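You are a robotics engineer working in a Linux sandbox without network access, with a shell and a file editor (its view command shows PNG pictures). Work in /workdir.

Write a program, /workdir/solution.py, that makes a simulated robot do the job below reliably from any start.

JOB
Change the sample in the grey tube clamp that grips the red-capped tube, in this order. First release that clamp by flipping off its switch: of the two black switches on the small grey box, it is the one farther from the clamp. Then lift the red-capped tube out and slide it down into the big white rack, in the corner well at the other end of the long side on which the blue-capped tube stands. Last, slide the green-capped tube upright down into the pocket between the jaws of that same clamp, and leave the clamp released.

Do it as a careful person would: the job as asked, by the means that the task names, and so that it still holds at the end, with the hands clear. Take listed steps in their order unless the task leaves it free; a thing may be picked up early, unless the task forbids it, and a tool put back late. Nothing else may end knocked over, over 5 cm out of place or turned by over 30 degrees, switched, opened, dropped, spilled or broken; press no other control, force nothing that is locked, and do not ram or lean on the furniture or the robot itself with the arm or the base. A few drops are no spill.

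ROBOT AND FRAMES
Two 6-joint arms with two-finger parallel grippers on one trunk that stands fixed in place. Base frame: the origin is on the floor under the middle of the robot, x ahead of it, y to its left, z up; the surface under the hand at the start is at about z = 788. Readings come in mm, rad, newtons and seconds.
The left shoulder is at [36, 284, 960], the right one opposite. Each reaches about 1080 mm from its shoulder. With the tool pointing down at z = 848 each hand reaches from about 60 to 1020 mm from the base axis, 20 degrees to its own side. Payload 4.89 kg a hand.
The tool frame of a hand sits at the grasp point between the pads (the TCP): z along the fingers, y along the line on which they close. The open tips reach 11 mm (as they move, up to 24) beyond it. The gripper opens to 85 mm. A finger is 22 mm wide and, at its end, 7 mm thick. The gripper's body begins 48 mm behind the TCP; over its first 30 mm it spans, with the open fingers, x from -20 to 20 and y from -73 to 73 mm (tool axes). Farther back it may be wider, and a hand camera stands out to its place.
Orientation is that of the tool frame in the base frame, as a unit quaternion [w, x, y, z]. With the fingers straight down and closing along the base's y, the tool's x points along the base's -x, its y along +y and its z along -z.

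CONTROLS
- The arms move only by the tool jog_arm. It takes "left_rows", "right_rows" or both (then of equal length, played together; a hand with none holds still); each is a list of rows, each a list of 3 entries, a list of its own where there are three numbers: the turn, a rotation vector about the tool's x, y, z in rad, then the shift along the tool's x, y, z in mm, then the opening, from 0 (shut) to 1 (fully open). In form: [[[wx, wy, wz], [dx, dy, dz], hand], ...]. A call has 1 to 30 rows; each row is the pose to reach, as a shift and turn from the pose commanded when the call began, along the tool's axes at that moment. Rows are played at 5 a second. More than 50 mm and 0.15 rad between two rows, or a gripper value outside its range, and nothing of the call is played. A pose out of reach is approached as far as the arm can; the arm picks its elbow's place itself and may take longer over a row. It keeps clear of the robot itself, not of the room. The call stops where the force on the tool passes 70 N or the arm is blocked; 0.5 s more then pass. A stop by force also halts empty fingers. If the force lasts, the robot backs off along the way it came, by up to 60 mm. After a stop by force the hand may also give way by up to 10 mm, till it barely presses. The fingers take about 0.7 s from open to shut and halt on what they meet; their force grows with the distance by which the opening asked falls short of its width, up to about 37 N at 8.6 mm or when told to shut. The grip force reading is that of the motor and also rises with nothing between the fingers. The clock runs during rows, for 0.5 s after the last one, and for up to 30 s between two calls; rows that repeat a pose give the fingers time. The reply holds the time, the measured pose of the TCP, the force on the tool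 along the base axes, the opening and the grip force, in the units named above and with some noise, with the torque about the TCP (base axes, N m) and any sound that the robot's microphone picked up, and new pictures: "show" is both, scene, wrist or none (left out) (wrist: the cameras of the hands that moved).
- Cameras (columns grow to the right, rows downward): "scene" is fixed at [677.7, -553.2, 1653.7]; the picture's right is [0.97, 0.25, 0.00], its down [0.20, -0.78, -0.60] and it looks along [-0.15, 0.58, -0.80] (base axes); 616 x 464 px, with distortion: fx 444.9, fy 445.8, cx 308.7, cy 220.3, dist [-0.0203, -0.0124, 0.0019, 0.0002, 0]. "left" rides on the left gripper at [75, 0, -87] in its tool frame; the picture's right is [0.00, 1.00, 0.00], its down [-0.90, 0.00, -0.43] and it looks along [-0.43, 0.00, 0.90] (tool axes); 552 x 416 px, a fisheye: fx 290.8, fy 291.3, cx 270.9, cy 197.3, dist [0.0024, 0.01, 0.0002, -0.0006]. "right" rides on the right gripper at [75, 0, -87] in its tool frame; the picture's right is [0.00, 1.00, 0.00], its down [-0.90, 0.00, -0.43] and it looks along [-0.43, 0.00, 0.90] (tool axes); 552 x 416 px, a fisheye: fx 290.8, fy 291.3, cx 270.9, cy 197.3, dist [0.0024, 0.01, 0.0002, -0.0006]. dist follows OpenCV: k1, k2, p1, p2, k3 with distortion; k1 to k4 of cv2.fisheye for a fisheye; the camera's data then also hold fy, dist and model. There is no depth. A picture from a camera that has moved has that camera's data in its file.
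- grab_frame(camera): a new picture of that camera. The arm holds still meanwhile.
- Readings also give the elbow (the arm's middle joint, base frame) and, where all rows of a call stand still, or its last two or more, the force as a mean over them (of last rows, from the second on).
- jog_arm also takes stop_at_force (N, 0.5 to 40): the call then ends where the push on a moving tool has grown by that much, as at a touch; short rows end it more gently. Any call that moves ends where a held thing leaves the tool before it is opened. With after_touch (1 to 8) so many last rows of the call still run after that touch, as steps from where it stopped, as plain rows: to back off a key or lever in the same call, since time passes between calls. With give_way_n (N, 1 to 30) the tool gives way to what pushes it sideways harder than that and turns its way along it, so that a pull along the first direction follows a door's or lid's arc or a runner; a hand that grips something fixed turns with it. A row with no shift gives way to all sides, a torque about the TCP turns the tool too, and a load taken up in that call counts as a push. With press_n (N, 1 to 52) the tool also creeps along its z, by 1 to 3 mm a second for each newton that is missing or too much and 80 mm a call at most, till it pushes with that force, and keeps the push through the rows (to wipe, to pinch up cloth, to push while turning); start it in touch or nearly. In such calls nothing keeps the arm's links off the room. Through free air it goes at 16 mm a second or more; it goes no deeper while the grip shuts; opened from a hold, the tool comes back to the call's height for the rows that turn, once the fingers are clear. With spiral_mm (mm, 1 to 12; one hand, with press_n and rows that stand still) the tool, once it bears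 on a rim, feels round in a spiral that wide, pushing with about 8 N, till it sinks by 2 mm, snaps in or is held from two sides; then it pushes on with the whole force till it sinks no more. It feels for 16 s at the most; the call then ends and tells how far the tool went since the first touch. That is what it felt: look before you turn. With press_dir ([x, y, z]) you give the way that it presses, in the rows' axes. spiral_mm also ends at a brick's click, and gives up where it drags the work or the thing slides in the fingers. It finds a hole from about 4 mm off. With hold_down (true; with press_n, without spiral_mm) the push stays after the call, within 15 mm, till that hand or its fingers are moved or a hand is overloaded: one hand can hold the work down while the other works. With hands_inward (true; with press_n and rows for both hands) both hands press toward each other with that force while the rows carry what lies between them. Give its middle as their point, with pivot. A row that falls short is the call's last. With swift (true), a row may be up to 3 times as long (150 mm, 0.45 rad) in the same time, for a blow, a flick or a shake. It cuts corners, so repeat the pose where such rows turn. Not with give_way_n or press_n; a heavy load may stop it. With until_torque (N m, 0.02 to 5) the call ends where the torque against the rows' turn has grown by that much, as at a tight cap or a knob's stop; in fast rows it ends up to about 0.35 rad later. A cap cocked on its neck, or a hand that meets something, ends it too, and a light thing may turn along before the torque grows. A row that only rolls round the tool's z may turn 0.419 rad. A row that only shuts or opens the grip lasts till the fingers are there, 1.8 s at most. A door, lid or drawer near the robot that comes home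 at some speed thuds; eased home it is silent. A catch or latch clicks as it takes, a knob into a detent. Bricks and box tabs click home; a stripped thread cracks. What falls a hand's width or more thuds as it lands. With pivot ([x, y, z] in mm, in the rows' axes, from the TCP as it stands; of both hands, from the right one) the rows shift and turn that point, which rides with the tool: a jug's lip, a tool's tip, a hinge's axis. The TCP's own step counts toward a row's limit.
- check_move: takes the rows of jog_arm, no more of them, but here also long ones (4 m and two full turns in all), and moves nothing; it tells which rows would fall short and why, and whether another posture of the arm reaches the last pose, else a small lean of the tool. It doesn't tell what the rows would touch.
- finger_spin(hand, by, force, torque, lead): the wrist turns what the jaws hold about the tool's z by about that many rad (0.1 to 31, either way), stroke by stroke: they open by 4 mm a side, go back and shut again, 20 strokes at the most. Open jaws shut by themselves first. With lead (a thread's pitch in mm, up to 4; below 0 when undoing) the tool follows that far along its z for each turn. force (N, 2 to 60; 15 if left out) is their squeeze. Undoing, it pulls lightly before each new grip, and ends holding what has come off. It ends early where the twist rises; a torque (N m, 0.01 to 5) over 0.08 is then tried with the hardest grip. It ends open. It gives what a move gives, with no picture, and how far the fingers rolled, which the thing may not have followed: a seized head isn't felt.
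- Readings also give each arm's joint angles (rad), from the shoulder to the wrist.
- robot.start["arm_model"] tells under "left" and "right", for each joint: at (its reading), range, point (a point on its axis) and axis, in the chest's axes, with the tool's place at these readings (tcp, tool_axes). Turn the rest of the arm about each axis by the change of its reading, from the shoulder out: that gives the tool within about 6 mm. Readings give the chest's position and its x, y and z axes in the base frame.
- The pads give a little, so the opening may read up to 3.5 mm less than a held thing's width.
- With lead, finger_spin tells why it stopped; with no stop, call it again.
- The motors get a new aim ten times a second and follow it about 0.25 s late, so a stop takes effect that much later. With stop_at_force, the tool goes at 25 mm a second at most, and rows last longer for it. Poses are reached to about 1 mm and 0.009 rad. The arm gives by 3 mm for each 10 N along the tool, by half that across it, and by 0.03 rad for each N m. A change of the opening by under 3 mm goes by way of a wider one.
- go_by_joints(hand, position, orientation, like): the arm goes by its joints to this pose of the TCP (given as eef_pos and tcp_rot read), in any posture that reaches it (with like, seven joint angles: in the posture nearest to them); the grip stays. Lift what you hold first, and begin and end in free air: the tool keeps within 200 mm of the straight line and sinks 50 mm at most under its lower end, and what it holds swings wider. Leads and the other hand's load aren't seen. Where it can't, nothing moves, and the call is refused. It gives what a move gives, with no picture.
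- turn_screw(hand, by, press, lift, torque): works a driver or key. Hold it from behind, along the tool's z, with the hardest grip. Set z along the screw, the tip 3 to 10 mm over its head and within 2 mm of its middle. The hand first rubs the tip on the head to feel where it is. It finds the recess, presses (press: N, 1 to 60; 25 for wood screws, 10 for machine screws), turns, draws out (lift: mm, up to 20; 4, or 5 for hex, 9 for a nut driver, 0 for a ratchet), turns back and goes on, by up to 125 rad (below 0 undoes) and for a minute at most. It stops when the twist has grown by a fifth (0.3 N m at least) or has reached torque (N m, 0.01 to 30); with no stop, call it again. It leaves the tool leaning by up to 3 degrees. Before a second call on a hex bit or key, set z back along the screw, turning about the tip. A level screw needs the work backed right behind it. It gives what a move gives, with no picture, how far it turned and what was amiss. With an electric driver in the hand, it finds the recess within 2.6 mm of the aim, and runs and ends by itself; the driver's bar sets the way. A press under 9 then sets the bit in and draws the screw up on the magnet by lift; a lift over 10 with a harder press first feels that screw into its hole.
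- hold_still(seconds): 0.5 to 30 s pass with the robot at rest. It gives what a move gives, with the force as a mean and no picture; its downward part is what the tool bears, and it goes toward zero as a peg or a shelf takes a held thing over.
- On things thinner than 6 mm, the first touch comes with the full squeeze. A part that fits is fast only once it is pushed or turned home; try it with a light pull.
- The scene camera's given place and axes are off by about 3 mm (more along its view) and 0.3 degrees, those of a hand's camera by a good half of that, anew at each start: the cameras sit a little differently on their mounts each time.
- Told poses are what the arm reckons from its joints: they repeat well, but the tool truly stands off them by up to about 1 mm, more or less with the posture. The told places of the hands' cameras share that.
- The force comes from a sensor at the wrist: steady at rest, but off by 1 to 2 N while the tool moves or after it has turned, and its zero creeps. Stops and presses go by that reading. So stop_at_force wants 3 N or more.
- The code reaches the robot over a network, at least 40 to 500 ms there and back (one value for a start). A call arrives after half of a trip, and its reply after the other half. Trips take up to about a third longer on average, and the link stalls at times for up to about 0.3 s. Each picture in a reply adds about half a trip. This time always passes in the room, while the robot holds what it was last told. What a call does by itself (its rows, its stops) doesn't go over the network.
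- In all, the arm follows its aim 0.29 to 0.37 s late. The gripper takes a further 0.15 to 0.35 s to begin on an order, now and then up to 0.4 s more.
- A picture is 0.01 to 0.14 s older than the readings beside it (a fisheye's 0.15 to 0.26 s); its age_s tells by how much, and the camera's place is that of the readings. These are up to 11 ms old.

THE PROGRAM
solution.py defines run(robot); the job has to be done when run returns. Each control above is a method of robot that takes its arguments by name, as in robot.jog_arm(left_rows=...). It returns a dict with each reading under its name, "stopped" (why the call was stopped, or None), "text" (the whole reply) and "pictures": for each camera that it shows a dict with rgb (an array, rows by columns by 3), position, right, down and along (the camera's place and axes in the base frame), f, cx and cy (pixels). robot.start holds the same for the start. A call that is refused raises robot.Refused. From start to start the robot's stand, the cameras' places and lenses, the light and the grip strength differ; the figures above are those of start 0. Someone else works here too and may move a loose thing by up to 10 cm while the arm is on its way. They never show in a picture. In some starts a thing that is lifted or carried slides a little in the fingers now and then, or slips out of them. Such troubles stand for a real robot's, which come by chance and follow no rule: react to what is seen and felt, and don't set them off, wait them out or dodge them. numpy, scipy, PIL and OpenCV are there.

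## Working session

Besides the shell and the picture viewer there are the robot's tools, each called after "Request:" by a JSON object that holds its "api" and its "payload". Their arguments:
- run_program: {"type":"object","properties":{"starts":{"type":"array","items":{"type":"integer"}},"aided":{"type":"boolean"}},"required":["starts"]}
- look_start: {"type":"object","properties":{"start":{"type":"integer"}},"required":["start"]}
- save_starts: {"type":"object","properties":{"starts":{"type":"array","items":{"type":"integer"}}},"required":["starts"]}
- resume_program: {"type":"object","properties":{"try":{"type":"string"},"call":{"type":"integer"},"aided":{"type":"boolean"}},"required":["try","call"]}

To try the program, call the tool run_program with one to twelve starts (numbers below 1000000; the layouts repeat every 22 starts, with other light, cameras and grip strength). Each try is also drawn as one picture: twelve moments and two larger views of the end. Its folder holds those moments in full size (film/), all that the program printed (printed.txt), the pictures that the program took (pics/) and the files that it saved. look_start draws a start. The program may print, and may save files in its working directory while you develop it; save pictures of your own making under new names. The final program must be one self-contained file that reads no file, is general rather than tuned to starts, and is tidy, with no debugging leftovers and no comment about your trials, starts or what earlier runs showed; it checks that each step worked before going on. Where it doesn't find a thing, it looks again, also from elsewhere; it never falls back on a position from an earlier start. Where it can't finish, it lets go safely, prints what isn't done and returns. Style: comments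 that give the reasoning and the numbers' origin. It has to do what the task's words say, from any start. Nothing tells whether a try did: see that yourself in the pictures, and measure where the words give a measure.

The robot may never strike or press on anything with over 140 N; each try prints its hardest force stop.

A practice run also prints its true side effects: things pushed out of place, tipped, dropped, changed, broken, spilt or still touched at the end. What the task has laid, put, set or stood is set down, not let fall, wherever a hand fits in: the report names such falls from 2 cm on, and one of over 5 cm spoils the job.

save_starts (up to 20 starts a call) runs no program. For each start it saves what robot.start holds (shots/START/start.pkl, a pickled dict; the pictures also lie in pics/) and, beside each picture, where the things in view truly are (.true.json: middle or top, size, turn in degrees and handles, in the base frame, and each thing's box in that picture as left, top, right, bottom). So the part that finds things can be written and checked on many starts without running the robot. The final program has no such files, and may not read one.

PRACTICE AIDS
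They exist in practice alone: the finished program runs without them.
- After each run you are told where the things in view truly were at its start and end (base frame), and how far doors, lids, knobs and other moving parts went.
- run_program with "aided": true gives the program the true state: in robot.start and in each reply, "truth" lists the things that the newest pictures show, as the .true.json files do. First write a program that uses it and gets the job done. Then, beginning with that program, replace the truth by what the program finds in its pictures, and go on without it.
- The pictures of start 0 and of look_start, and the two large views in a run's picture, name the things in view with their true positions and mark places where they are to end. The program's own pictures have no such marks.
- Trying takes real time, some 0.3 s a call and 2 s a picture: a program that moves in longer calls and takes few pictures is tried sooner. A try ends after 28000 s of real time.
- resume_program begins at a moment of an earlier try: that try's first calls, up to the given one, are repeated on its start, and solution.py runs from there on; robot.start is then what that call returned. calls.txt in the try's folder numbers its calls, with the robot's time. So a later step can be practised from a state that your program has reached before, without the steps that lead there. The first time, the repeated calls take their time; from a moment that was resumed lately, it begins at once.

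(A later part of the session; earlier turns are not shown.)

Request:
{"api": "run_program", "payload": {"starts": [44,45,46,223,664,1105,4406,8807,22008,66009,220010,880011]}}

```text
start 44: the program ran to its end; ended at 159 s after 85 calls; force stops 0; side effects: none; picture: runs/017_start44/film.png
truly, at the start (base frame, mm): tube clamp switch middle [561.0, 211.0, 824.0], turned to 24.0 degrees (shut 0.0, open 24.0); sample tube middle [737.0, -311.0, 837.0], turned -108.0 degrees; rack well A12 top [732.0, -233.0, 805.0], turned -90.0 degrees; sample tube middle [803.0, -115.0, 833.0], turned -90.0 degrees; tube clamp pocket top [738.0, -312.0, 804.0], turned -90.0 degrees; side clamp switch middle [559.0, 169.0, 824.0], turned to -0.0 degrees (shut 0.0, open 24.0); warmer switch middle [632.0, 295.0, 837.0], turned to -0.0 degrees (shut 0.0, open 24.0); warmer dial middle [633.0, 349.0, 845.0], turned to -0.0 degrees (shut 0.0, open 180.0); tube cap middle [737.0, -311.0, 861.0], turned -108.0 degrees; tube cap middle [732.0, 26.0, 857.0], turned -90.0 degrees; block warmer middle [687.0, 324.0, 830.0], turned -90.0 degrees; fresh tip middle [730.0, -529.0, 878.0], turned -90.0 degrees; blue tube rack middle [525.0, 340.0, 804.0], turned -90.0 degrees; fresh tip middle [730.0, -538.0, 878.0], turned -90.0 degrees; fresh tip middle [739.0, -529.0, 878.0], turned -90.0 degrees; clamp jaw middle [749.0, -323.0, 837.0], slid to 4.5 (shut 0.0, open 7.0)
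truly, at the end (base frame, mm): tube clamp switch middle [559.0, 211.0, 824.0], turned to -0.0 degrees (shut 0.0, open 24.0); sample tube middle [733.0, -233.0, 833.0], turned -108.0 degrees; rack well A12 top [733.0, -233.0, 805.0], turned -90.0 degrees; sample tube middle [738.0, -312.0, 832.0], turned -90.0 degrees; tube clamp pocket top [738.0, -312.0, 804.0], turned -90.0 degrees; tube cap middle [738.0, -312.0, 856.0], turned -90.0 degrees; tube cap middle [733.0, -233.0, 857.0], turned -108.0 degrees; clamp jaw middle [749.0, -327.0, 837.0], slid to -0.0 (shut 0.0, open 7.0); clamp jaw middle [749.0, -296.0, 837.0], slid to -0.0 (shut 0.0, open 7.0); fresh tip middle [739.0, -529.0, 878.0], turned -90.0 degrees; fresh tip middle [730.0, -529.0, 878.0], turned -90.0 degrees; fresh tip middle [748.0, -529.0, 878.0], turned -90.0 degrees; fresh tip middle [757.0, -529.0, 878.0], turned -90.0 degrees; fresh tip middle [766.0, -529.0, 878.0], turned -90.0 degrees; fresh tip middle [775.0, -529.0, 878.0], turned -90.0 degrees; large well block middle [761.0, -440.0, 808.0], turned -90.0 degrees
truly, parts that move: tube clamp switch turns from 0 (shut) to 24 (open) degrees: 24 at the start, -0 to 24 on the way, -0 at the end; side clamp switch turns from 0 (shut) to 24 (open) degrees: -0 at the start, -0 to -0 on the way, -0 at the end; warmer switch turns from 0 (shut) to 24 (open) degrees: -0 at the start, -0 to -0 on the way, -0 at the end; warmer dial turns from 0 (shut) to 180 (open) degrees: -0 at the start, -0 to -0 on the way, -0 at the end; clamp jaw slides from 0 (shut) to 7 (open) mm: 4.5 at the start, -0 to 4.7 on the way, -0 at the end; side clamp jaw slides from 0 (shut) to 7 (open) mm: -0 at the start, -0 to -0 on the way, -0 at the end

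start 45: the program ran to its end; ended at 160 s after 81 calls; force stops 0; side effects: none; picture: runs/017_start45/film.png
truly, at the start (base frame, mm): tube clamp switch middle [511.0, 261.0, 824.0], turned to 24.0 degrees (shut 0.0, open 24.0); sample tube middle [687.0, -261.0, 837.0], turned -108.0 degrees; rack well A12 top [682.0, -183.0, 805.0], turned -90.0 degrees; sample tube middle [753.0, -65.0, 833.0], turned -90.0 degrees; tube clamp pocket top [688.0, -262.0, 804.0], turned -90.0 degrees; tube cap middle [687.0, -261.0, 861.0], turned -108.0 degrees; clamp jaw middle [699.0, -273.0, 837.0], slid to 4.5 (shut 0.0, open 7.0); clamp jaw middle [699.0, -251.0, 837.0], slid to 4.7 (shut 0.0, open 7.0); fresh tip middle [680.0, -479.0, 878.0], turned -90.0 degrees; side clamp switch middle [509.0, 219.0, 824.0], turned to -0.0 degrees (shut 0.0, open 24.0); fresh tip middle [689.0, -479.0, 878.0], turned -90.0 degrees; fresh tip middle [680.0, -488.0, 878.0], turned -90.0 degrees; tube cap middle [683.0, 76.0, 857.0], turned -90.0 degrees; fresh tip middle [698.0, -479.0, 878.0], turned -90.0 degrees; fresh tip middle [689.0, -488.0, 878.0], turned -90.0 degrees; fresh tip middle [707.0, -479.0, 878.0], turned -90.0 degrees
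truly, at the end (base frame, mm): tube clamp switch middle [509.0, 261.0, 824.0], turned to 0.1 degrees (shut 0.0, open 24.0); sample tube middle [683.0, -182.0, 833.0], turned -108.0 degrees; rack well A12 top [682.0, -183.0, 805.0], turned -90.0 degrees; sample tube middle [688.0, -262.0, 832.0], turned -90.0 degrees; tube clamp pocket top [688.0, -262.0, 804.0], turned -90.0 degrees; tube cap middle [688.0, -262.0, 856.0], turned -90.0 degrees; tube cap middle [683.0, -182.0, 857.0], turned -108.0 degrees; clamp jaw middle [699.0, -246.0, 837.0], slid to -0.0 (shut 0.0, open 7.0); clamp jaw middle [699.0, -277.0, 837.0], slid to -0.0 (shut 0.0, open 7.0); fresh tip middle [689.0, -479.0, 878.0], turned -90.0 degrees; fresh tip middle [680.0, -479.0, 878.0], turned -90.0 degrees; fresh tip middle [698.0, -479.0, 878.0], turned -90.0 degrees; fresh tip middle [707.0, -479.0, 878.0], turned -90.0 degrees; fresh tip middle [716.0, -479.0, 878.0], turned -90.0 degrees; large well block middle [711.0, -390.0, 808.0], turned -90.0 degrees; fresh tip middle [725.0, -479.0, 878.0], turned -90.0 degrees
truly, parts that move: tube clamp switch turns from 0 (shut) to 24 (open) degrees: 24 at the start, 0.1 to 24 on the way, 0.1 at the end; clamp jaw slides from 0 (shut) to 7 (open) mm: 4.5 at the start, -0 to 4.7 on the way, -0 at the end; side clamp switch turns from 0 (shut) to 24 (open) degrees: -0 at the start, -0 to -0 on the way, -0 at the end; side clamp jaw slides from 0 (shut) to 7 (open) mm: -0 at the start, -0 to -0 on the way, -0 at the end; warmer switch turns from 0 (shut) to 24 (open) degrees: -0 at the start, -0 to -0 on the way, -0 at the end; warmer dial turns from 0 (shut) to 180 (open) degrees: -0 at the start, -0 to -0 on the way, -0 at the end

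start 46: the program ran to its end; ended at 150 s after 79 calls; force stops 0; side effects: none; picture: runs/017_start46/film.png
truly, at the start (base frame, mm): tube clamp switch middle [511.0, 211.0, 824.0], turned to 24.0 degrees (shut 0.0, open 24.0); sample tube middle [687.0, -312.0, 837.0], turned -108.0 degrees; rack well A12 top [682.0, -233.0, 805.0], turned -90.0 degrees; sample tube middle [753.0, -115.0, 833.0], turned -90.0 degrees; tube clamp pocket top [688.0, -312.0, 804.0], turned -90.0 degrees; side clamp switch middle [509.0, 169.0, 824.0], turned to -0.0 degrees (shut 0.0, open 24.0); fresh tip middle [680.0, -529.0, 878.0], turned -90.0 degrees; fresh tip middle [689.0, -529.0, 878.0], turned -90.0 degrees; tube cap middle [683.0, 26.0, 857.0], turned -90.0 degrees; fresh tip middle [680.0, -538.0, 878.0], turned -90.0 degrees; fresh tip middle [698.0, -529.0, 878.0], turned -90.0 degrees; tube cap middle [687.0, -312.0, 861.0], turned -108.0 degrees; fresh tip middle [689.0, -538.0, 878.0], turned -90.0 degrees; fresh tip middle [707.0, -529.0, 878.0], turned -90.0 degrees; fresh tip middle [680.0, -547.0, 878.0], turned -90.0 degrees; fresh tip middle [698.0, -538.0, 878.0], turned -90.0 degrees
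truly, at the end (base frame, mm): tube clamp switch middle [509.0, 211.0, 824.0], turned to -0.0 degrees (shut 0.0, open 24.0); sample tube middle [683.0, -233.0, 833.0], turned -108.0 degrees; rack well A12 top [682.0, -233.0, 805.0], turned -90.0 degrees; sample tube middle [688.0, -312.0, 832.0], turned -90.0 degrees; tube clamp pocket top [688.0, -312.0, 804.0], turned -90.0 degrees; tube cap middle [688.0, -312.0, 856.0], turned -90.0 degrees; tube cap middle [683.0, -233.0, 857.0], turned -108.0 degrees; clamp jaw middle [699.0, -327.0, 837.0], slid to -0.0 (shut 0.0, open 7.0); clamp jaw middle [699.0, -296.0, 837.0], slid to -0.0 (shut 0.0, open 7.0); fresh tip middle [689.0, -529.0, 878.0], turned -90.0 degrees; fresh tip middle [680.0, -529.0, 878.0], turned -90.0 degrees; fresh tip middle [698.0, -529.0, 878.0], turned -90.0 degrees; fresh tip middle [707.0, -529.0, 878.0], turned -90.0 degrees; fresh tip middle [716.0, -529.0, 878.0], turned -90.0 degrees; large well block middle [711.0, -440.0, 808.0], turned -90.0 degrees; fresh tip middle [725.0, -529.0, 878.0], turned -90.0 degrees
truly, parts that move: tube clamp switch turns from 0 (shut) to 24 (open) degrees: 24 at the start, -0 to 24 on the way, -0 at the end; side clamp switch turns from 0 (shut) to 24 (open) degrees: -0 at the start, -0 to -0 on the way, -0 at the end; clamp jaw slides from 0 (shut) to 7 (open) mm: 4.4 at the start, -0 to 4.7 on the way, -0 at the end; side clamp jaw slides from 0 (shut) to 7 (open) mm: -0 at the start, -0 to -0 on the way, -0 at the end; warmer switch turns from 0 (shut) to 24 (open) degrees: -0 at the start, -0 to -0 on the way, -0 at the end; warmer dial turns from 0 (shut) to 180 (open) degrees: -0 at the start, -0 to -0 on the way, -0 at the end

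start 223: the program ran to its end; ended at 149 s after 76 calls; force stops 0; side effects: none; picture: runs/017_start223/film.png
truly, at the start (base frame, mm): tube clamp switch middle [561.0, 211.0, 824.0], turned to 24.0 degrees (shut 0.0, open 24.0); sample tube middle [737.0, -311.0, 837.0], turned -108.0 degrees; rack well A12 top [732.0, -233.0, 805.0], turned -90.0 degrees; tube clamp pocket top [738.0, -312.0, 804.0], turned -90.0 degrees; side clamp switch middle [559.0, 169.0, 824.0], turned to -0.0 degrees (shut 0.0, open 24.0); tube cap middle [737.0, -311.0, 861.0], turned -108.0 degrees; clamp jaw middle [749.0, -300.0, 837.0], slid to 4.4 (shut 0.0, open 7.0); clamp jaw middle [749.0, -323.0, 837.0], slid to 4.5 (shut 0.0, open 7.0); tube cap middle [732.0, 26.0, 857.0], turned -90.0 degrees; warmer switch middle [632.0, 295.0, 837.0], turned to -0.0 degrees (shut 0.0, open 24.0); fresh tip middle [730.0, -529.0, 878.0], turned -90.0 degrees; narrow tube rack middle [700.0, -31.0, 820.0], turned -90.0 degrees; fresh tip middle [739.0, -529.0, 878.0], turned -90.0 degrees; fresh tip middle [748.0, -529.0, 878.0], turned -90.0 degrees
truly, at the end (base frame, mm): tube clamp switch middle [559.0, 211.0, 824.0], turned to -0.0 degrees (shut 0.0, open 24.0); sample tube middle [733.0, -232.0, 833.0], turned -108.0 degrees; rack well A12 top [733.0, -233.0, 805.0], turned -90.0 degrees; sample tube middle [738.0, -311.0, 832.0], turned -90.0 degrees; tube clamp pocket top [738.0, -312.0, 804.0], turned -90.0 degrees; tube cap middle [738.0, -311.0, 856.0], turned -90.0 degrees; tube cap middle [733.0, -232.0, 857.0], turned -108.0 degrees; clamp jaw middle [749.0, -296.0, 837.0], slid to -0.0 (shut 0.0, open 7.0); clamp jaw middle [749.0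, -327.0, 837.0], slid to -0.0 (shut 0.0, open 7.0); fresh tip middle [739.0, -529.0, 878.0], turned -90.0 degrees; fresh tip middle [730.0, -529.0, 878.0], turned -90.0 degrees; fresh tip middle [748.0, -529.0, 878.0], turned -90.0 degrees; fresh tip middle [757.0, -529.0, 878.0], turned -90.0 degrees; fresh tip middle [766.0, -529.0, 878.0], turned -90.0 degrees; large well block middle [761.0, -440.0, 808.0], turned -90.0 degrees; fresh tip middle [775.0, -529.0, 878.0], turned -90.0 degrees
truly, parts that move: tube clamp switch turns from 0 (shut) to 24 (open) degrees: 24 at the start, -0 to 24 on the way, -0 at the end; side clamp switch turns from 0 (shut) to 24 (open) degrees: -0 at the start, -0 to -0 on the way, -0 at the end; clamp jaw slides from 0 (shut) to 7 (open) mm: 4.4 at the start, -0 to 4.7 on the way, -0 at the end; warmer switch turns from 0 (shut) to 24 (open) degrees: -0 at the start, -0 to -0 on the way, -0 at the end; side clamp jaw slides from 0 (shut) to 7 (open) mm: -0 at the start, -0 to -0 on the way, -0 at the end; warmer dial turns from 0 (shut) to 180 (open) degrees: -0 at the start, -0 to -0 on the way, -0 at the end

start 664: the program ran to its end; ended at 152 s after 79 calls; force stops 0; side effects: none; picture: runs/017_start664/film.png
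truly, at the start (base frame, mm): tube clamp switch middle [511.0, 261.0, 824.0], turned to 24.0 degrees (shut 0.0, open 24.0); sample tube middle [687.0, -262.0, 837.0], turned -108.0 degrees; rack well A12 top [682.0, -183.0, 805.0], turned -90.0 degrees; sample tube middle [753.0, -65.0, 833.0], turned -90.0 degrees; tube clamp pocket top [688.0, -262.0, 804.0], turned -90.0 degrees; tube cap middle [683.0, 76.0, 857.0], turned -90.0 degrees; side clamp switch middle [509.0, 219.0, 824.0], turned to -0.0 degrees (shut 0.0, open 24.0); tube cap middle [687.0, -262.0, 861.0], turned -108.0 degrees; warmer switch middle [582.0, 345.0, 837.0], turned to -0.0 degrees (shut 0.0, open 24.0); narrow tube rack middle [650.0, 19.0, 820.0], turned -90.0 degrees; clamp jaw middle [699.0, -250.0, 837.0], slid to 4.5 (shut 0.0, open 7.0); clamp jaw middle [699.0, -273.0, 837.0], slid to 4.5 (shut 0.0, open 7.0); block warmer plug middle [833.0, 350.0, 893.0], turned -90.0 degrees; warmer dial middle [583.0, 399.0, 845.0], turned to -0.0 degrees (shut 0.0, open 180.0); block warmer middle [637.0, 373.0, 830.0], turned -90.0 degrees; tube cap middle [753.0, -65.0, 857.0], turned -90.0 degrees
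truly, at the end (base frame, mm): tube clamp switch middle [509.0, 261.0, 824.0], turned to -0.0 degrees (shut 0.0, open 24.0); rack well A12 top [682.0, -183.0, 805.0], turned -90.0 degrees; sample tube middle [687.0, -260.0, 832.0], turned -89.0 degrees; tube clamp pocket top [688.0, -262.0, 804.0], turned -90.0 degrees; tube cap middle [687.0, -260.0, 856.0], turned -89.0 degrees; tube cap middle [683.0, -183.0, 857.0], turned -108.0 degrees; clamp jaw middle [699.0, -246.0, 837.0], slid to 0.0 (shut 0.0, open 7.0); clamp jaw middle [699.0, -277.0, 837.0], slid to -0.0 (shut 0.0, open 7.0); fresh tip middle [689.0, -479.0, 878.0], turned -90.0 degrees; fresh tip middle [680.0, -479.0, 878.0], turned -90.0 degrees; fresh tip middle [698.0, -479.0, 878.0], turned -90.0 degrees; fresh tip middle [707.0, -479.0, 878.0], turned -90.0 degrees; fresh tip middle [716.0, -479.0, 878.0], turned -90.0 degrees; large well block middle [711.0, -390.0, 808.0], turned -90.0 degrees; fresh tip middle [725.0, -479.0, 878.0], turned -90.0 degrees; tube cap middle [683.0, 76.0, 857.0], turned -90.0 degrees
truly, parts that move: tube clamp switch turns from 0 (shut) to 24 (open) degrees: 24 at the start, -0 to 24 on the way, -0 at the end; side clamp switch turns from 0 (shut) to 24 (open) degrees: -0 at the start, -0 to -0 on the way, -0 at the end; warmer switch turns from 0 (shut) to 24 (open) degrees: -0 at the start, -0 to -0 on the way, -0 at the end; clamp jaw slides from 0 (shut) to 7 (open) mm: 4.5 at the start, -0 to 4.7 on the way, -0 at the end; warmer dial turns from 0 (shut) to 180 (open) degrees: -0 at the start, -0 to -0 on the way, -0 at the end; side clamp jaw slides from 0 (shut) to 7 (open) mm: -0 at the start, -0 to -0 on the way, -0 at the end

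start 1105: the program ran to its end; ended at 170 s after 80 calls; force stops 0; side effects: none; picture: runs/017_start1105/film.png
truly, at the start (base frame, mm): tube clamp switch middle [511.0, 211.0, 824.0], turned to 24.0 degrees (shut 0.0, open 24.0); sample tube middle [687.0, -312.0, 837.0], turned -108.0 degrees; rack well A12 top [682.0, -233.0, 805.0], turned -90.0 degrees; sample tube middle [753.0, -115.0, 833.0], turned -90.0 degrees; tube clamp pocket top [688.0, -312.0, 804.0], turned -90.0 degrees; fresh tip middle [680.0, -529.0, 878.0], turned -90.0 degrees; fresh tip middle [689.0, -529.0, 878.0], turned -90.0 degrees; fresh tip middle [698.0, -529.0, 878.0], turned -90.0 degrees; fresh tip middle [707.0, -529.0, 878.0], turned -90.0 degrees; fresh tip middle [680.0, -538.0, 878.0], turned -90.0 degrees; fresh tip middle [716.0, -529.0, 878.0], turned -90.0 degrees; fresh tip middle [689.0, -538.0, 878.0], turned -90.0 degrees; fresh tip middle [698.0, -538.0, 878.0], turned -90.0 degrees; fresh tip middle [725.0, -529.0, 878.0], turned -90.0 degrees; fresh tip middle [707.0, -538.0, 878.0], turned -90.0 degrees; fresh tip middle [716.0, -538.0, 878.0], turned -90.0 degrees
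truly, at the end (base frame, mm): tube clamp switch middle [509.0, 211.0, 824.0], turned to -0.0 degrees (shut 0.0, open 24.0); sample tube middle [683.0, -233.0, 833.0], turned -108.0 degrees; rack well A12 top [682.0, -233.0, 805.0], turned -90.0 degrees; sample tube middle [688.0, -311.0, 832.0], turned -90.0 degrees; tube clamp pocket top [688.0, -312.0, 804.0], turned -90.0 degrees; tube cap middle [688.0, -311.0, 856.0], turned -90.0 degrees; tube cap middle [683.0, -233.0, 857.0], turned -108.0 degrees; clamp jaw middle [699.0, -296.0, 837.0], slid to 0.0 (shut 0.0, open 7.0); clamp jaw middle [699.0, -327.0, 837.0], slid to -0.0 (shut 0.0, open 7.0); fresh tip middle [689.0, -529.0, 878.0], turned -90.0 degrees; fresh tip middle [680.0, -529.0, 878.0], turned -90.0 degrees; fresh tip middle [698.0, -529.0, 878.0], turned -90.0 degrees; fresh tip middle [707.0, -529.0, 878.0], turned -90.0 degrees; large well block middle [711.0, -440.0, 808.0], turned -90.0 degrees; fresh tip middle [716.0, -529.0, 878.0], turned -90.0 degrees; fresh tip middle [725.0, -529.0, 878.0], turned -90.0 degrees
truly, parts that move: tube clamp switch turns from 0 (shut) to 24 (open) degrees: 24 at the start, -0 to 24 on the way, -0 at the end; clamp jaw slides from 0 (shut) to 7 (open) mm: 4.4 at the start, -0 to 4.7 on the way, -0 at the end; side clamp jaw slides from 0 (shut) to 7 (open) mm: -0 at the start, -0 to -0 on the way, -0 at the end; side clamp switch turns from 0 (shut) to 24 (open) degrees: -0 at the start, -0 to -0 on the way, -0 at the end; warmer switch turns from 0 (shut) to 24 (open) degrees: -0 at the start, -0 to -0 on the way, -0 at the end; warmer dial turns from 0 (shut) to 180 (open) degrees: -0 at the start, -0 to -0 on the way, -0 at the end

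start 4406: the program ran to its end; ended at 185 s after 79 calls; force stops 0; side effects: none; picture: runs/017_start4406/film.png
truly, at the start (base frame, mm): tube clamp switch middle [561.0, 211.0, 824.0], turned to 24.0 degrees (shut 0.0, open 24.0); sample tube middle [737.0, -312.0, 837.0], turned -108.0 degrees; rack well A12 top [732.0, -233.0, 805.0], turned -90.0 degrees; sample tube middle [803.0, -115.0, 833.0], turned -90.0 degrees; tube clamp pocket top [738.0, -312.0, 804.0], turned -90.0 degrees; side clamp switch middle [559.0, 169.0, 824.0], turned to -0.0 degrees (shut 0.0, open 24.0); tube cap middle [737.0, -312.0, 861.0], turned -108.0 degrees; warmer switch middle [632.0, 295.0, 837.0], turned to -0.0 degrees (shut 0.0, open 24.0); warmer dial middle [633.0, 349.0, 845.0], turned to -0.0 degrees (shut 0.0, open 180.0); clamp jaw middle [749.0, -300.0, 837.0], slid to 4.4 (shut 0.0, open 7.0); clamp jaw middle [749.0, -323.0, 837.0], slid to 4.5 (shut 0.0, open 7.0); blue tube rack middle [525.0, 340.0, 804.0], turned -90.0 degrees; block warmer middle [687.0, 323.0, 830.0], turned -90.0 degrees; tube cap middle [733.0, 26.0, 857.0], turned -90.0 degrees; tube cap middle [803.0, -115.0, 857.0], turned -90.0 degrees; sample tube middle [733.0, 26.0, 833.0], turned -90.0 degrees
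truly, at the end (base frame, mm): tube clamp switch middle [559.0, 211.0, 824.0], turned to -0.0 degrees (shut 0.0, open 24.0); sample tube middle [732.0, -232.0, 833.0], turned -110.0 degrees; rack well A12 top [732.0, -233.0, 805.0], turned -90.0 degrees; sample tube middle [738.0, -311.0, 832.0], turned -90.0 degrees; tube clamp pocket top [738.0, -312.0, 804.0], turned -90.0 degrees; tube cap middle [738.0, -311.0, 856.0], turned -90.0 degrees; tube cap middle [732.0, -232.0, 857.0], turned -110.0 degrees; clamp jaw middle [749.0, -296.0, 837.0], slid to 0.0 (shut 0.0, open 7.0); clamp jaw middle [749.0, -327.0, 837.0], slid to -0.0 (shut 0.0, open 7.0); fresh tip middle [739.0, -529.0, 878.0], turned -90.0 degrees; fresh tip middle [730.0, -529.0, 878.0], turned -90.0 degrees; fresh tip middle [748.0, -529.0, 878.0], turned -90.0 degrees; fresh tip middle [757.0, -529.0, 878.0], turned -90.0 degrees; fresh tip middle [766.0, -529.0, 878.0], turned -90.0 degrees; large well block middle [761.0, -440.0, 808.0], turned -90.0 degrees; fresh tip middle [775.0, -529.0, 878.0], turned -90.0 degrees
truly, parts that move: tube clamp switch turns from 0 (shut) to 24 (open) degrees: 24 at the start, -0 to 24 on the way, -0 at the end; side clamp switch turns from 0 (shut) to 24 (open) degrees: -0 at the start, -0 to -0 on the way, -0 at the end; warmer switch turns from 0 (shut) to 24 (open) degrees: -0 at the start, -0 to -0 on the way, -0 at the end; warmer dial turns from 0 (shut) to 180 (open) degrees: -0 at the start, -0 to -0 on the way, -0 at the end; clamp jaw slides from 0 (shut) to 7 (open) mm: 4.4 at the start, -0 to 4.7 on the way, -0 at the end; side clamp jaw slides from 0 (shut) to 7 (open) mm: -0 at the start, -0 to -0 on the way, -0 at the end

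start 8807: the program ran to its end; ended at 146 s after 79 calls; force stops 0; side effects: none; picture: runs/017_start8807/film.png
truly, at the start (base frame, mm): tube clamp switch middle [511.0, 261.0, 824.0], turned to 24.0 degrees (shut 0.0, open 24.0); sample tube middle [687.0, -262.0, 837.0], turned -108.0 degrees; rack well A12 top [682.0, -183.0, 805.0], turned -90.0 degrees; sample tube middle [753.0, -65.0, 833.0], turned -90.0 degrees; tube clamp pocket top [688.0, -262.0, 804.0], turned -90.0 degrees; tube cap middle [687.0, -262.0, 861.0], turned -108.0 degrees; clamp jaw middle [699.0, -273.0, 837.0], slid to 4.4 (shut 0.0, open 7.0); clamp jaw middle [699.0, -250.0, 837.0], slid to 4.4 (shut 0.0, open 7.0); fresh tip middle [680.0, -479.0, 878.0], turned -90.0 degrees; fresh tip middle [689.0, -479.0, 878.0], turned -90.0 degrees; warmer switch middle [582.0, 345.0, 837.0], turned to -0.0 degrees (shut 0.0, open 24.0); fresh tip middle [680.0, -488.0, 878.0], turned -90.0 degrees; fresh tip middle [698.0, -479.0, 878.0], turned -90.0 degrees; fresh tip middle [689.0, -488.0, 878.0], turned -90.0 degrees; fresh tip middle [707.0, -479.0, 878.0], turned -90.0 degrees; fresh tip middle [698.0, -488.0, 878.0], turned -90.0 degrees
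truly, at the end (base frame, mm): tube clamp switch middle [509.0, 261.0, 824.0], turned to 0.1 degrees (shut 0.0, open 24.0); sample tube middle [683.0, -183.0, 833.0], turned -108.0 degrees; rack well A12 top [682.0, -183.0, 805.0], turned -90.0 degrees; sample tube middle [687.0, -261.0, 832.0], turned -90.0 degrees; tube clamp pocket top [688.0, -262.0, 804.0], turned -90.0 degrees; tube cap middle [687.0, -261.0, 856.0], turned -90.0 degrees; tube cap middle [683.0, -183.0, 857.0], turned -108.0 degrees; clamp jaw middle [699.0, -246.0, 837.0], slid to -0.0 (shut 0.0, open 7.0); clamp jaw middle [699.0, -277.0, 837.0], slid to -0.0 (shut 0.0, open 7.0); fresh tip middle [689.0, -479.0, 878.0], turned -90.0 degrees; fresh tip middle [680.0, -479.0, 878.0], turned -90.0 degrees; fresh tip middle [698.0, -479.0, 878.0], turned -90.0 degrees; fresh tip middle [707.0, -479.0, 878.0], turned -90.0 degrees; fresh tip middle [716.0, -479.0, 878.0], turned -90.0 degrees; large well block middle [711.0, -390.0, 808.0], turned -90.0 degrees; fresh tip middle [725.0, -479.0, 878.0], turned -90.0 degrees
truly, parts that move: tube clamp switch turns from 0 (shut) to 24 (open) degrees: 24 at the start, 0.1 to 24 on the way, 0.1 at the end; clamp jaw slides from 0 (shut) to 7 (open) mm: 4.4 at the start, -0 to 4.7 on the way, -0 at the end; warmer switch turns from 0 (shut) to 24 (open) degrees: -0 at the start, -0 to -0 on the way, -0 at the end; side clamp jaw slides from 0 (shut) to 7 (open) mm: -0 at the start, -0 to -0 on the way, -0 at the end; side clamp switch turns from 0 (shut) to 24 (open) degrees: -0 at the start, -0 to -0 on the way, -0 at the end; warmer dial turns from 0 (shut) to 180 (open) degrees: -0 at the start, -0 to -0 on the way, -0 at the end

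start 22008: the program ran to its end; ended at 158 s after 80 calls; force stops 0; side effects: none; picture: runs/017_start22008/film.png
truly, at the start (base frame, mm): tube clamp switch middle [511.0, 211.0, 824.0], turned to 24.0 degrees (shut 0.0, open 24.0); sample tube middle [687.0, -312.0, 837.0], turned -108.0 degrees; rack well A12 top [682.0, -233.0, 805.0], turned -90.0 degrees; sample tube middle [753.0, -115.0, 833.0], turned -90.0 degrees; tube clamp pocket top [688.0, -312.0, 804.0], turned -90.0 degrees; fresh tip middle [680.0, -529.0, 878.0], turned -90.0 degrees; fresh tip middle [689.0, -529.0, 878.0], turned -90.0 degrees; fresh tip middle [680.0, -538.0, 878.0], turned -90.0 degrees; tube cap middle [687.0, -312.0, 861.0], turned -108.0 degrees; fresh tip middle [698.0, -529.0, 878.0], turned -90.0 degrees; fresh tip middle [689.0, -538.0, 878.0], turned -90.0 degrees; fresh tip middle [680.0, -547.0, 878.0], turned -90.0 degrees; fresh tip middle [707.0, -529.0, 878.0], turned -90.0 degrees; fresh tip middle [698.0, -538.0, 878.0], turned -90.0 degrees; fresh tip middle [689.0, -547.0, 878.0], turned -90.0 degrees; fresh tip middle [707.0, -538.0, 878.0], turned -90.0 degrees
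truly, at the end (base frame, mm): tube clamp switch middle [509.0, 211.0, 824.0], turned to -0.0 degrees (shut 0.0, open 24.0); sample tube middle [683.0, -232.0, 833.0], turned -109.0 degrees; rack well A12 top [682.0, -233.0, 805.0], turned -90.0 degrees; sample tube middle [687.0, -312.0, 832.0], turned -90.0 degrees; tube clamp pocket top [688.0, -312.0, 804.0], turned -90.0 degrees; tube cap middle [687.0, -312.0, 856.0], turned -90.0 degrees; tube cap middle [683.0, -232.0, 857.0], turned -109.0 degrees; clamp jaw middle [699.0, -327.0, 837.0], slid to -0.0 (shut 0.0, open 7.0); clamp jaw middle [699.0, -296.0, 837.0], slid to -0.0 (shut 0.0, open 7.0); fresh tip middle [689.0, -529.0, 878.0], turned -90.0 degrees; fresh tip middle [680.0, -529.0, 878.0], turned -90.0 degrees; fresh tip middle [698.0, -529.0, 878.0], turned -90.0 degrees; fresh tip middle [707.0, -529.0, 878.0], turned -90.0 degrees; fresh tip middle [716.0, -529.0, 878.0], turned -90.0 degrees; large well block middle [711.0, -440.0, 808.0], turned -90.0 degrees; fresh tip middle [725.0, -529.0, 878.0], turned -90.0 degrees
truly, parts that move: tube clamp switch turns from 0 (shut) to 24 (open) degrees: 24 at the start, -0 to 24 on the way, -0 at the end; clamp jaw slides from 0 (shut) to 7 (open) mm: 4.6 at the start, -0 to 4.7 on the way, -0 at the end; side clamp jaw slides from 0 (shut) to 7 (open) mm: -0 at the start, -0 to -0 on the way, -0 at the end; side clamp switch turns from 0 (shut) to 24 (open) degrees: -0 at the start, -0 to -0 on the way, -0 at the end; warmer switch turns from 0 (shut) to 24 (open) degrees: -0 at the start, -0 to -0 on the way, -0 at the end; warmer dial turns from 0 (shut) to 180 (open) degrees: -0 at the start, -0 to -0 on the way, -0 at the end

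start 66009: the program ran to its end; ended at 155 s after 83 calls; force stops 0; side effects: none; picture: runs/017_start66009/film.png
truly, at the start (base frame, mm): tube clamp switch middle [561.0, 211.0, 824.0], turned to 24.0 degrees (shut 0.0, open 24.0); sample tube middle [737.0, -312.0, 837.0], turned -108.0 degrees; rack well A12 top [732.0, -233.0, 805.0], turned -90.0 degrees; sample tube middle [803.0, -115.0, 833.0], turned -90.0 degrees; tube clamp pocket top [738.0, -312.0, 804.0], turned -90.0 degrees; side clamp switch middle [559.0, 169.0, 824.0], turned to -0.0 degrees (shut 0.0, open 24.0); warmer switch middle [632.0, 295.0, 837.0], turned to -0.0 degrees (shut 0.0, open 24.0); tube cap middle [737.0, -312.0, 861.0], turned -108.0 degrees; tube cap middle [733.0, 26.0, 857.0], turned -90.0 degrees; warmer dial middle [633.0, 349.0, 845.0], turned to -0.0 degrees (shut 0.0, open 180.0); clamp jaw middle [749.0, -300.0, 837.0], slid to 4.4 (shut 0.0, open 7.0); clamp jaw middle [749.0, -323.0, 837.0], slid to 4.4 (shut 0.0, open 7.0); sample tube middle [733.0, 26.0, 833.0], turned -90.0 degrees; blue tube rack middle [525.0, 340.0, 804.0], turned -90.0 degrees; block warmer middle [687.0, 323.0, 830.0], turned -90.0 degrees; narrow tube rack middle [700.0, -31.0, 820.0], turned -90.0 degrees
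truly, at the end (base frame, mm): tube clamp switch middle [559.0, 211.0, 824.0], turned to -0.0 degrees (shut 0.0, open 24.0); sample tube middle [733.0, -233.0, 833.0], turned -108.0 degrees; rack well A12 top [732.0, -233.0, 805.0], turned -90.0 degrees; sample tube middle [737.0, -312.0, 832.0], turned -90.0 degrees; tube clamp pocket top [738.0, -312.0, 804.0], turned -90.0 degrees; tube cap middle [737.0, -312.0, 856.0], turned -90.0 degrees; tube cap middle [733.0, -233.0, 857.0], turned -108.0 degrees; clamp jaw middle [749.0, -296.0, 837.0], slid to -0.0 (shut 0.0, open 7.0); clamp jaw middle [749.0, -327.0, 837.0], slid to -0.0 (shut 0.0, open 7.0); fresh tip middle [739.0, -529.0, 878.0], turned -90.0 degrees; fresh tip middle [730.0, -529.0, 878.0], turned -90.0 degrees; fresh tip middle [748.0, -529.0, 878.0], turned -90.0 degrees; fresh tip middle [757.0, -529.0, 878.0], turned -90.0 degrees; fresh tip middle [766.0, -529.0, 878.0], turned -90.0 degrees; large well block middle [761.0, -440.0, 808.0], turned -90.0 degrees; fresh tip middle [775.0, -529.0, 878.0], turned -90.0 degrees
truly, parts that move: tube clamp switch turns from 0 (shut) to 24 (open) degrees: 24 at the start, -0 to 24 on the way, -0 at the end; side clamp switch turns from 0 (shut) to 24 (open) degrees: -0 at the start, -0 to -0 on the way, -0 at the end; warmer switch turns from 0 (shut) to 24 (open) degrees: -0 at the start, -0 to -0 on the way, -0 at the end; warmer dial turns from 0 (shut) to 180 (open) degrees: -0 at the start, -0 to -0 on the way, -0 at the end; clamp jaw slides from 0 (shut) to 7 (open) mm: 4.4 at the start, -0 to 4.7 on the way, -0 at the end; side clamp jaw slides from 0 (shut) to 7 (open) mm: -0 at the start, -0 to -0 on the way, -0 at the end

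start 220010: the program ran to its end; ended at 142 s after 76 calls; force stops 0; side effects: none; picture: runs/017_start220010/film.png
truly, at the start (base frame, mm): tube clamp switch middle [511.0, 261.0, 824.0], turned to 24.0 degrees (shut 0.0, open 24.0); sample tube middle [687.0, -262.0, 837.0], turned -108.0 degrees; rack well A12 top [682.0, -183.0, 805.0], turned -90.0 degrees; sample tube middle [753.0, -65.0, 833.0], turned -90.0 degrees; tube clamp pocket top [688.0, -262.0, 804.0], turned -90.0 degrees; tube cap middle [687.0, -262.0, 861.0], turned -108.0 degrees; side clamp switch middle [509.0, 219.0, 824.0], turned to -0.0 degrees (shut 0.0, open 24.0); tube cap middle [683.0, 76.0, 857.0], turned -90.0 degrees; clamp jaw middle [699.0, -273.0, 837.0], slid to 4.5 (shut 0.0, open 7.0); fresh tip middle [680.0, -479.0, 878.0], turned -90.0 degrees; clamp jaw middle [699.0, -251.0, 837.0], slid to 4.7 (shut 0.0, open 7.0); fresh tip middle [689.0, -479.0, 878.0], turned -90.0 degrees; fresh tip middle [680.0, -488.0, 878.0], turned -90.0 degrees; fresh tip middle [698.0, -479.0, 878.0], turned -90.0 degrees; fresh tip middle [689.0, -488.0, 878.0], turned -90.0 degrees; fresh tip middle [707.0, -479.0, 878.0], turned -90.0 degrees
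truly, at the end (base frame, mm): tube clamp switch middle [509.0, 261.0, 824.0], turned to 0.1 degrees (shut 0.0, open 24.0); sample tube middle [682.0, -184.0, 833.0], turned -108.0 degrees; rack well A12 top [682.0, -183.0, 805.0], turned -90.0 degrees; sample tube middle [688.0, -262.0, 832.0], turned -90.0 degrees; tube clamp pocket top [688.0, -262.0, 804.0], turned -90.0 degrees; tube cap middle [688.0, -262.0, 856.0], turned -90.0 degrees; tube cap middle [682.0, -184.0, 857.0], turned -108.0 degrees; clamp jaw middle [699.0, -277.0, 837.0], slid to -0.0 (shut 0.0, open 7.0); clamp jaw middle [699.0, -246.0, 837.0], slid to -0.0 (shut 0.0, open 7.0); side clamp switch middle [509.0, 219.0, 824.0], turned to -0.0 degrees (shut 0.0, open 24.0); fresh tip middle [689.0, -479.0, 878.0], turned -90.0 degrees; fresh tip middle [680.0, -479.0, 878.0], turned -90.0 degrees; fresh tip middle [698.0, -479.0, 878.0], turned -90.0 degrees; fresh tip middle [707.0, -479.0, 878.0], turned -90.0 degrees; fresh tip middle [716.0, -479.0, 878.0], turned -90.0 degrees; large well block middle [711.0, -390.0, 808.0], turned -90.0 degrees
truly, parts that move: tube clamp switch turns from 0 (shut) to 24 (open) degrees: 24 at the start, 0.1 to 24 on the way, 0.1 at the end; side clamp switch turns from 0 (shut) to 24 (open) degrees: -0 at the start, -0 to -0 on the way, -0 at the end; clamp jaw slides from 0 (shut) to 7 (open) mm: 4.5 at the start, -0 to 4.7 on the way, -0 at the end; side clamp jaw slides from 0 (shut) to 7 (open) mm: -0 at the start, -0 to -0 on the way, -0 at the end; warmer switch turns from 0 (shut) to 24 (open) degrees: -0 at the start, -0 to -0 on the way, -0 at the end; warmer dial turns from 0 (shut) to 180 (open) degrees: -0 at the start, -0 to -0 on the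 way, -0 at the end

start 880011: the program ran to its end; ended at 160 s after 82 calls; force stops 0; side effects: none; picture: runs/017_start880011/film.png
truly, at the start (base frame, mm): tube clamp switch middle [511.0, 211.0, 824.0], turned to 24.0 degrees (shut 0.0, open 24.0); sample tube middle [687.0, -311.0, 837.0], turned -108.0 degrees; rack well A12 top [682.0, -233.0, 805.0], turned -90.0 degrees; sample tube middle [753.0, -115.0, 833.0], turned -90.0 degrees; tube clamp pocket top [688.0, -312.0, 804.0], turned -90.0 degrees; side clamp switch middle [509.0, 169.0, 824.0], turned to -0.0 degrees (shut 0.0, open 24.0); tube cap middle [682.0, 26.0, 857.0], turned -90.0 degrees; tube cap middle [687.0, -311.0, 861.0], turned -108.0 degrees; sample tube middle [682.0, 26.0, 833.0], turned -90.0 degrees; warmer switch middle [582.0, 295.0, 837.0], turned to -0.0 degrees (shut 0.0, open 24.0); narrow tube rack middle [650.0, -31.0, 820.0], turned -90.0 degrees; clamp jaw middle [699.0, -323.0, 837.0], slid to 4.5 (shut 0.0, open 7.0); clamp jaw middle [699.0, -300.0, 837.0], slid to 4.4 (shut 0.0, open 7.0); fresh tip middle [680.0, -529.0, 878.0], turned -90.0 degrees; fresh tip middle [689.0, -529.0, 878.0], turned -90.0 degrees; fresh tip middle [680.0, -538.0, 878.0], turned -90.0 degrees
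truly, at the end (base frame, mm): tube clamp switch middle [509.0, 211.0, 824.0], turned to -0.0 degrees (shut 0.0, open 24.0); sample tube middle [683.0, -233.0, 833.0], turned -108.0 degrees; rack well A12 top [683.0, -233.0, 805.0], turned -90.0 degrees; sample tube middle [688.0, -311.0, 832.0], turned -90.0 degrees; tube clamp pocket top [688.0, -312.0, 804.0], turned -90.0 degrees; tube cap middle [688.0, -311.0, 856.0], turned -90.0 degrees; tube cap middle [683.0, -233.0, 857.0], turned -108.0 degrees; clamp jaw middle [699.0, -296.0, 837.0], slid to 0.0 (shut 0.0, open 7.0); clamp jaw middle [699.0, -327.0, 837.0], slid to -0.0 (shut 0.0, open 7.0); fresh tip middle [689.0, -529.0, 878.0], turned -90.0 degrees; fresh tip middle [680.0, -529.0, 878.0], turned -90.0 degrees; fresh tip middle [698.0, -529.0, 878.0], turned -90.0 degrees; fresh tip middle [707.0, -529.0, 878.0], turned -90.0 degrees; fresh tip middle [716.0, -529.0, 878.0], turned -90.0 degrees; large well block middle [711.0, -440.0, 808.0], turned -90.0 degrees; fresh tip middle [725.0, -529.0, 878.0], turned -90.0 degrees
truly, parts that move: tube clamp switch turns from 0 (shut) to 24 (open) degrees: 24 at the start, -0 to 24 on the way, -0 at the end; side clamp switch turns from 0 (shut) to 24 (open) degrees: -0 at the start, -0 to -0 on the way, -0 at the end; warmer switch turns from 0 (shut) to 24 (open) degrees: -0 at the start, -0 to -0 on the way, -0 at the end; clamp jaw slides from 0 (shut) to 7 (open) mm: 4.5 at the start, -0 to 4.7 on the way, -0 at the end; side clamp jaw slides from 0 (shut) to 7 (open) mm: -0 at the start, -0 to -0 on the way, -0 at the end; warmer dial turns from 0 (shut) to 180 (open) degrees: -0 at the start, -0 to -0 on the way, -0 at the end
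```

```bash
cd /workdir; for d in runs/017_start*; do echo "$d: printed=[$(cat $d/printed.txt)]"; done; ls runs/017_start664 runs/017_start664/pics; tail -25 runs/017_start664/calls.txt | cut -c1-200
```

```text
runs/017_start1105: printed=[]
runs/017_start220010: printed=[]
runs/017_start22008: printed=[]
runs/017_start223: printed=[]
runs/017_start44: printed=[]
runs/017_start4406: printed=[]
runs/017_start45: printed=[]
runs/017_start46: printed=[]
runs/017_start66009: printed=[]
runs/017_start664: printed=[]
runs/017_start880011: printed=[]
runs/017_start8807: printed=[]
runs/017_start664:
calls.txt
film
film.png
pics
printed.txt
solution.py

runs/017_start664/pics:
000_left.json
000_left.png
000_right.json
000_right.png
000_scene.json
000_scene.png
003_right.json
003_right.png
005_right.json
005_right.png
008_right.json
008_right.png
010_right.json
010_right.png
013_right.json
013_right.png
015_right.json
015_right.png
018_right.json
018_right.png
020_right.json
020_right.png
024_left.json
024_left.png
030_left.json
030_left.png
034_right.json
034_right.png
037_right.json
037_right.png
039_right.json
039_right.png
044_right.json
044_right.png
048_right.json
048_right.png
061_right.json
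061_right.png
064_right.json
064_right.png
066_right.json
066_right.png
068_right.json
068_right.png
071_right.json
071_right.png
073_right.json
073_right.png
080_right.json
080_right.png
084_right.json
084_right.png
095_right.json
095_right.png
097_right.json
097_right.png
55 112.9 s jog_arm
56 113.0 s grab_frame
57 115.1 s jog_arm
58 115.2 s grab_frame
59 116.6 s jog_arm
60 120.2 s jog_arm
61 121.4 s jog_arm
62 122.5 s jog_arm
63 124.1 s jog_arm
64 124.2 s grab_frame
65 128.0 s jog_arm
66 131.5 s jog_arm
67 131.6 s grab_frame
68 133.0 s jog_arm
69 135.7 s jog_arm
70 138.7 s jog_arm
71 140.9 s jog_arm
72 142.2 s jog_arm
73 144.0 s jog_arm
74 146.1 s jog_arm
75 148.1 s jog_arm
76 148.2 s grab_frame
77 150.2 s jog_arm
78 150.4 s grab_frame
79 152.4 s jog_arm
```

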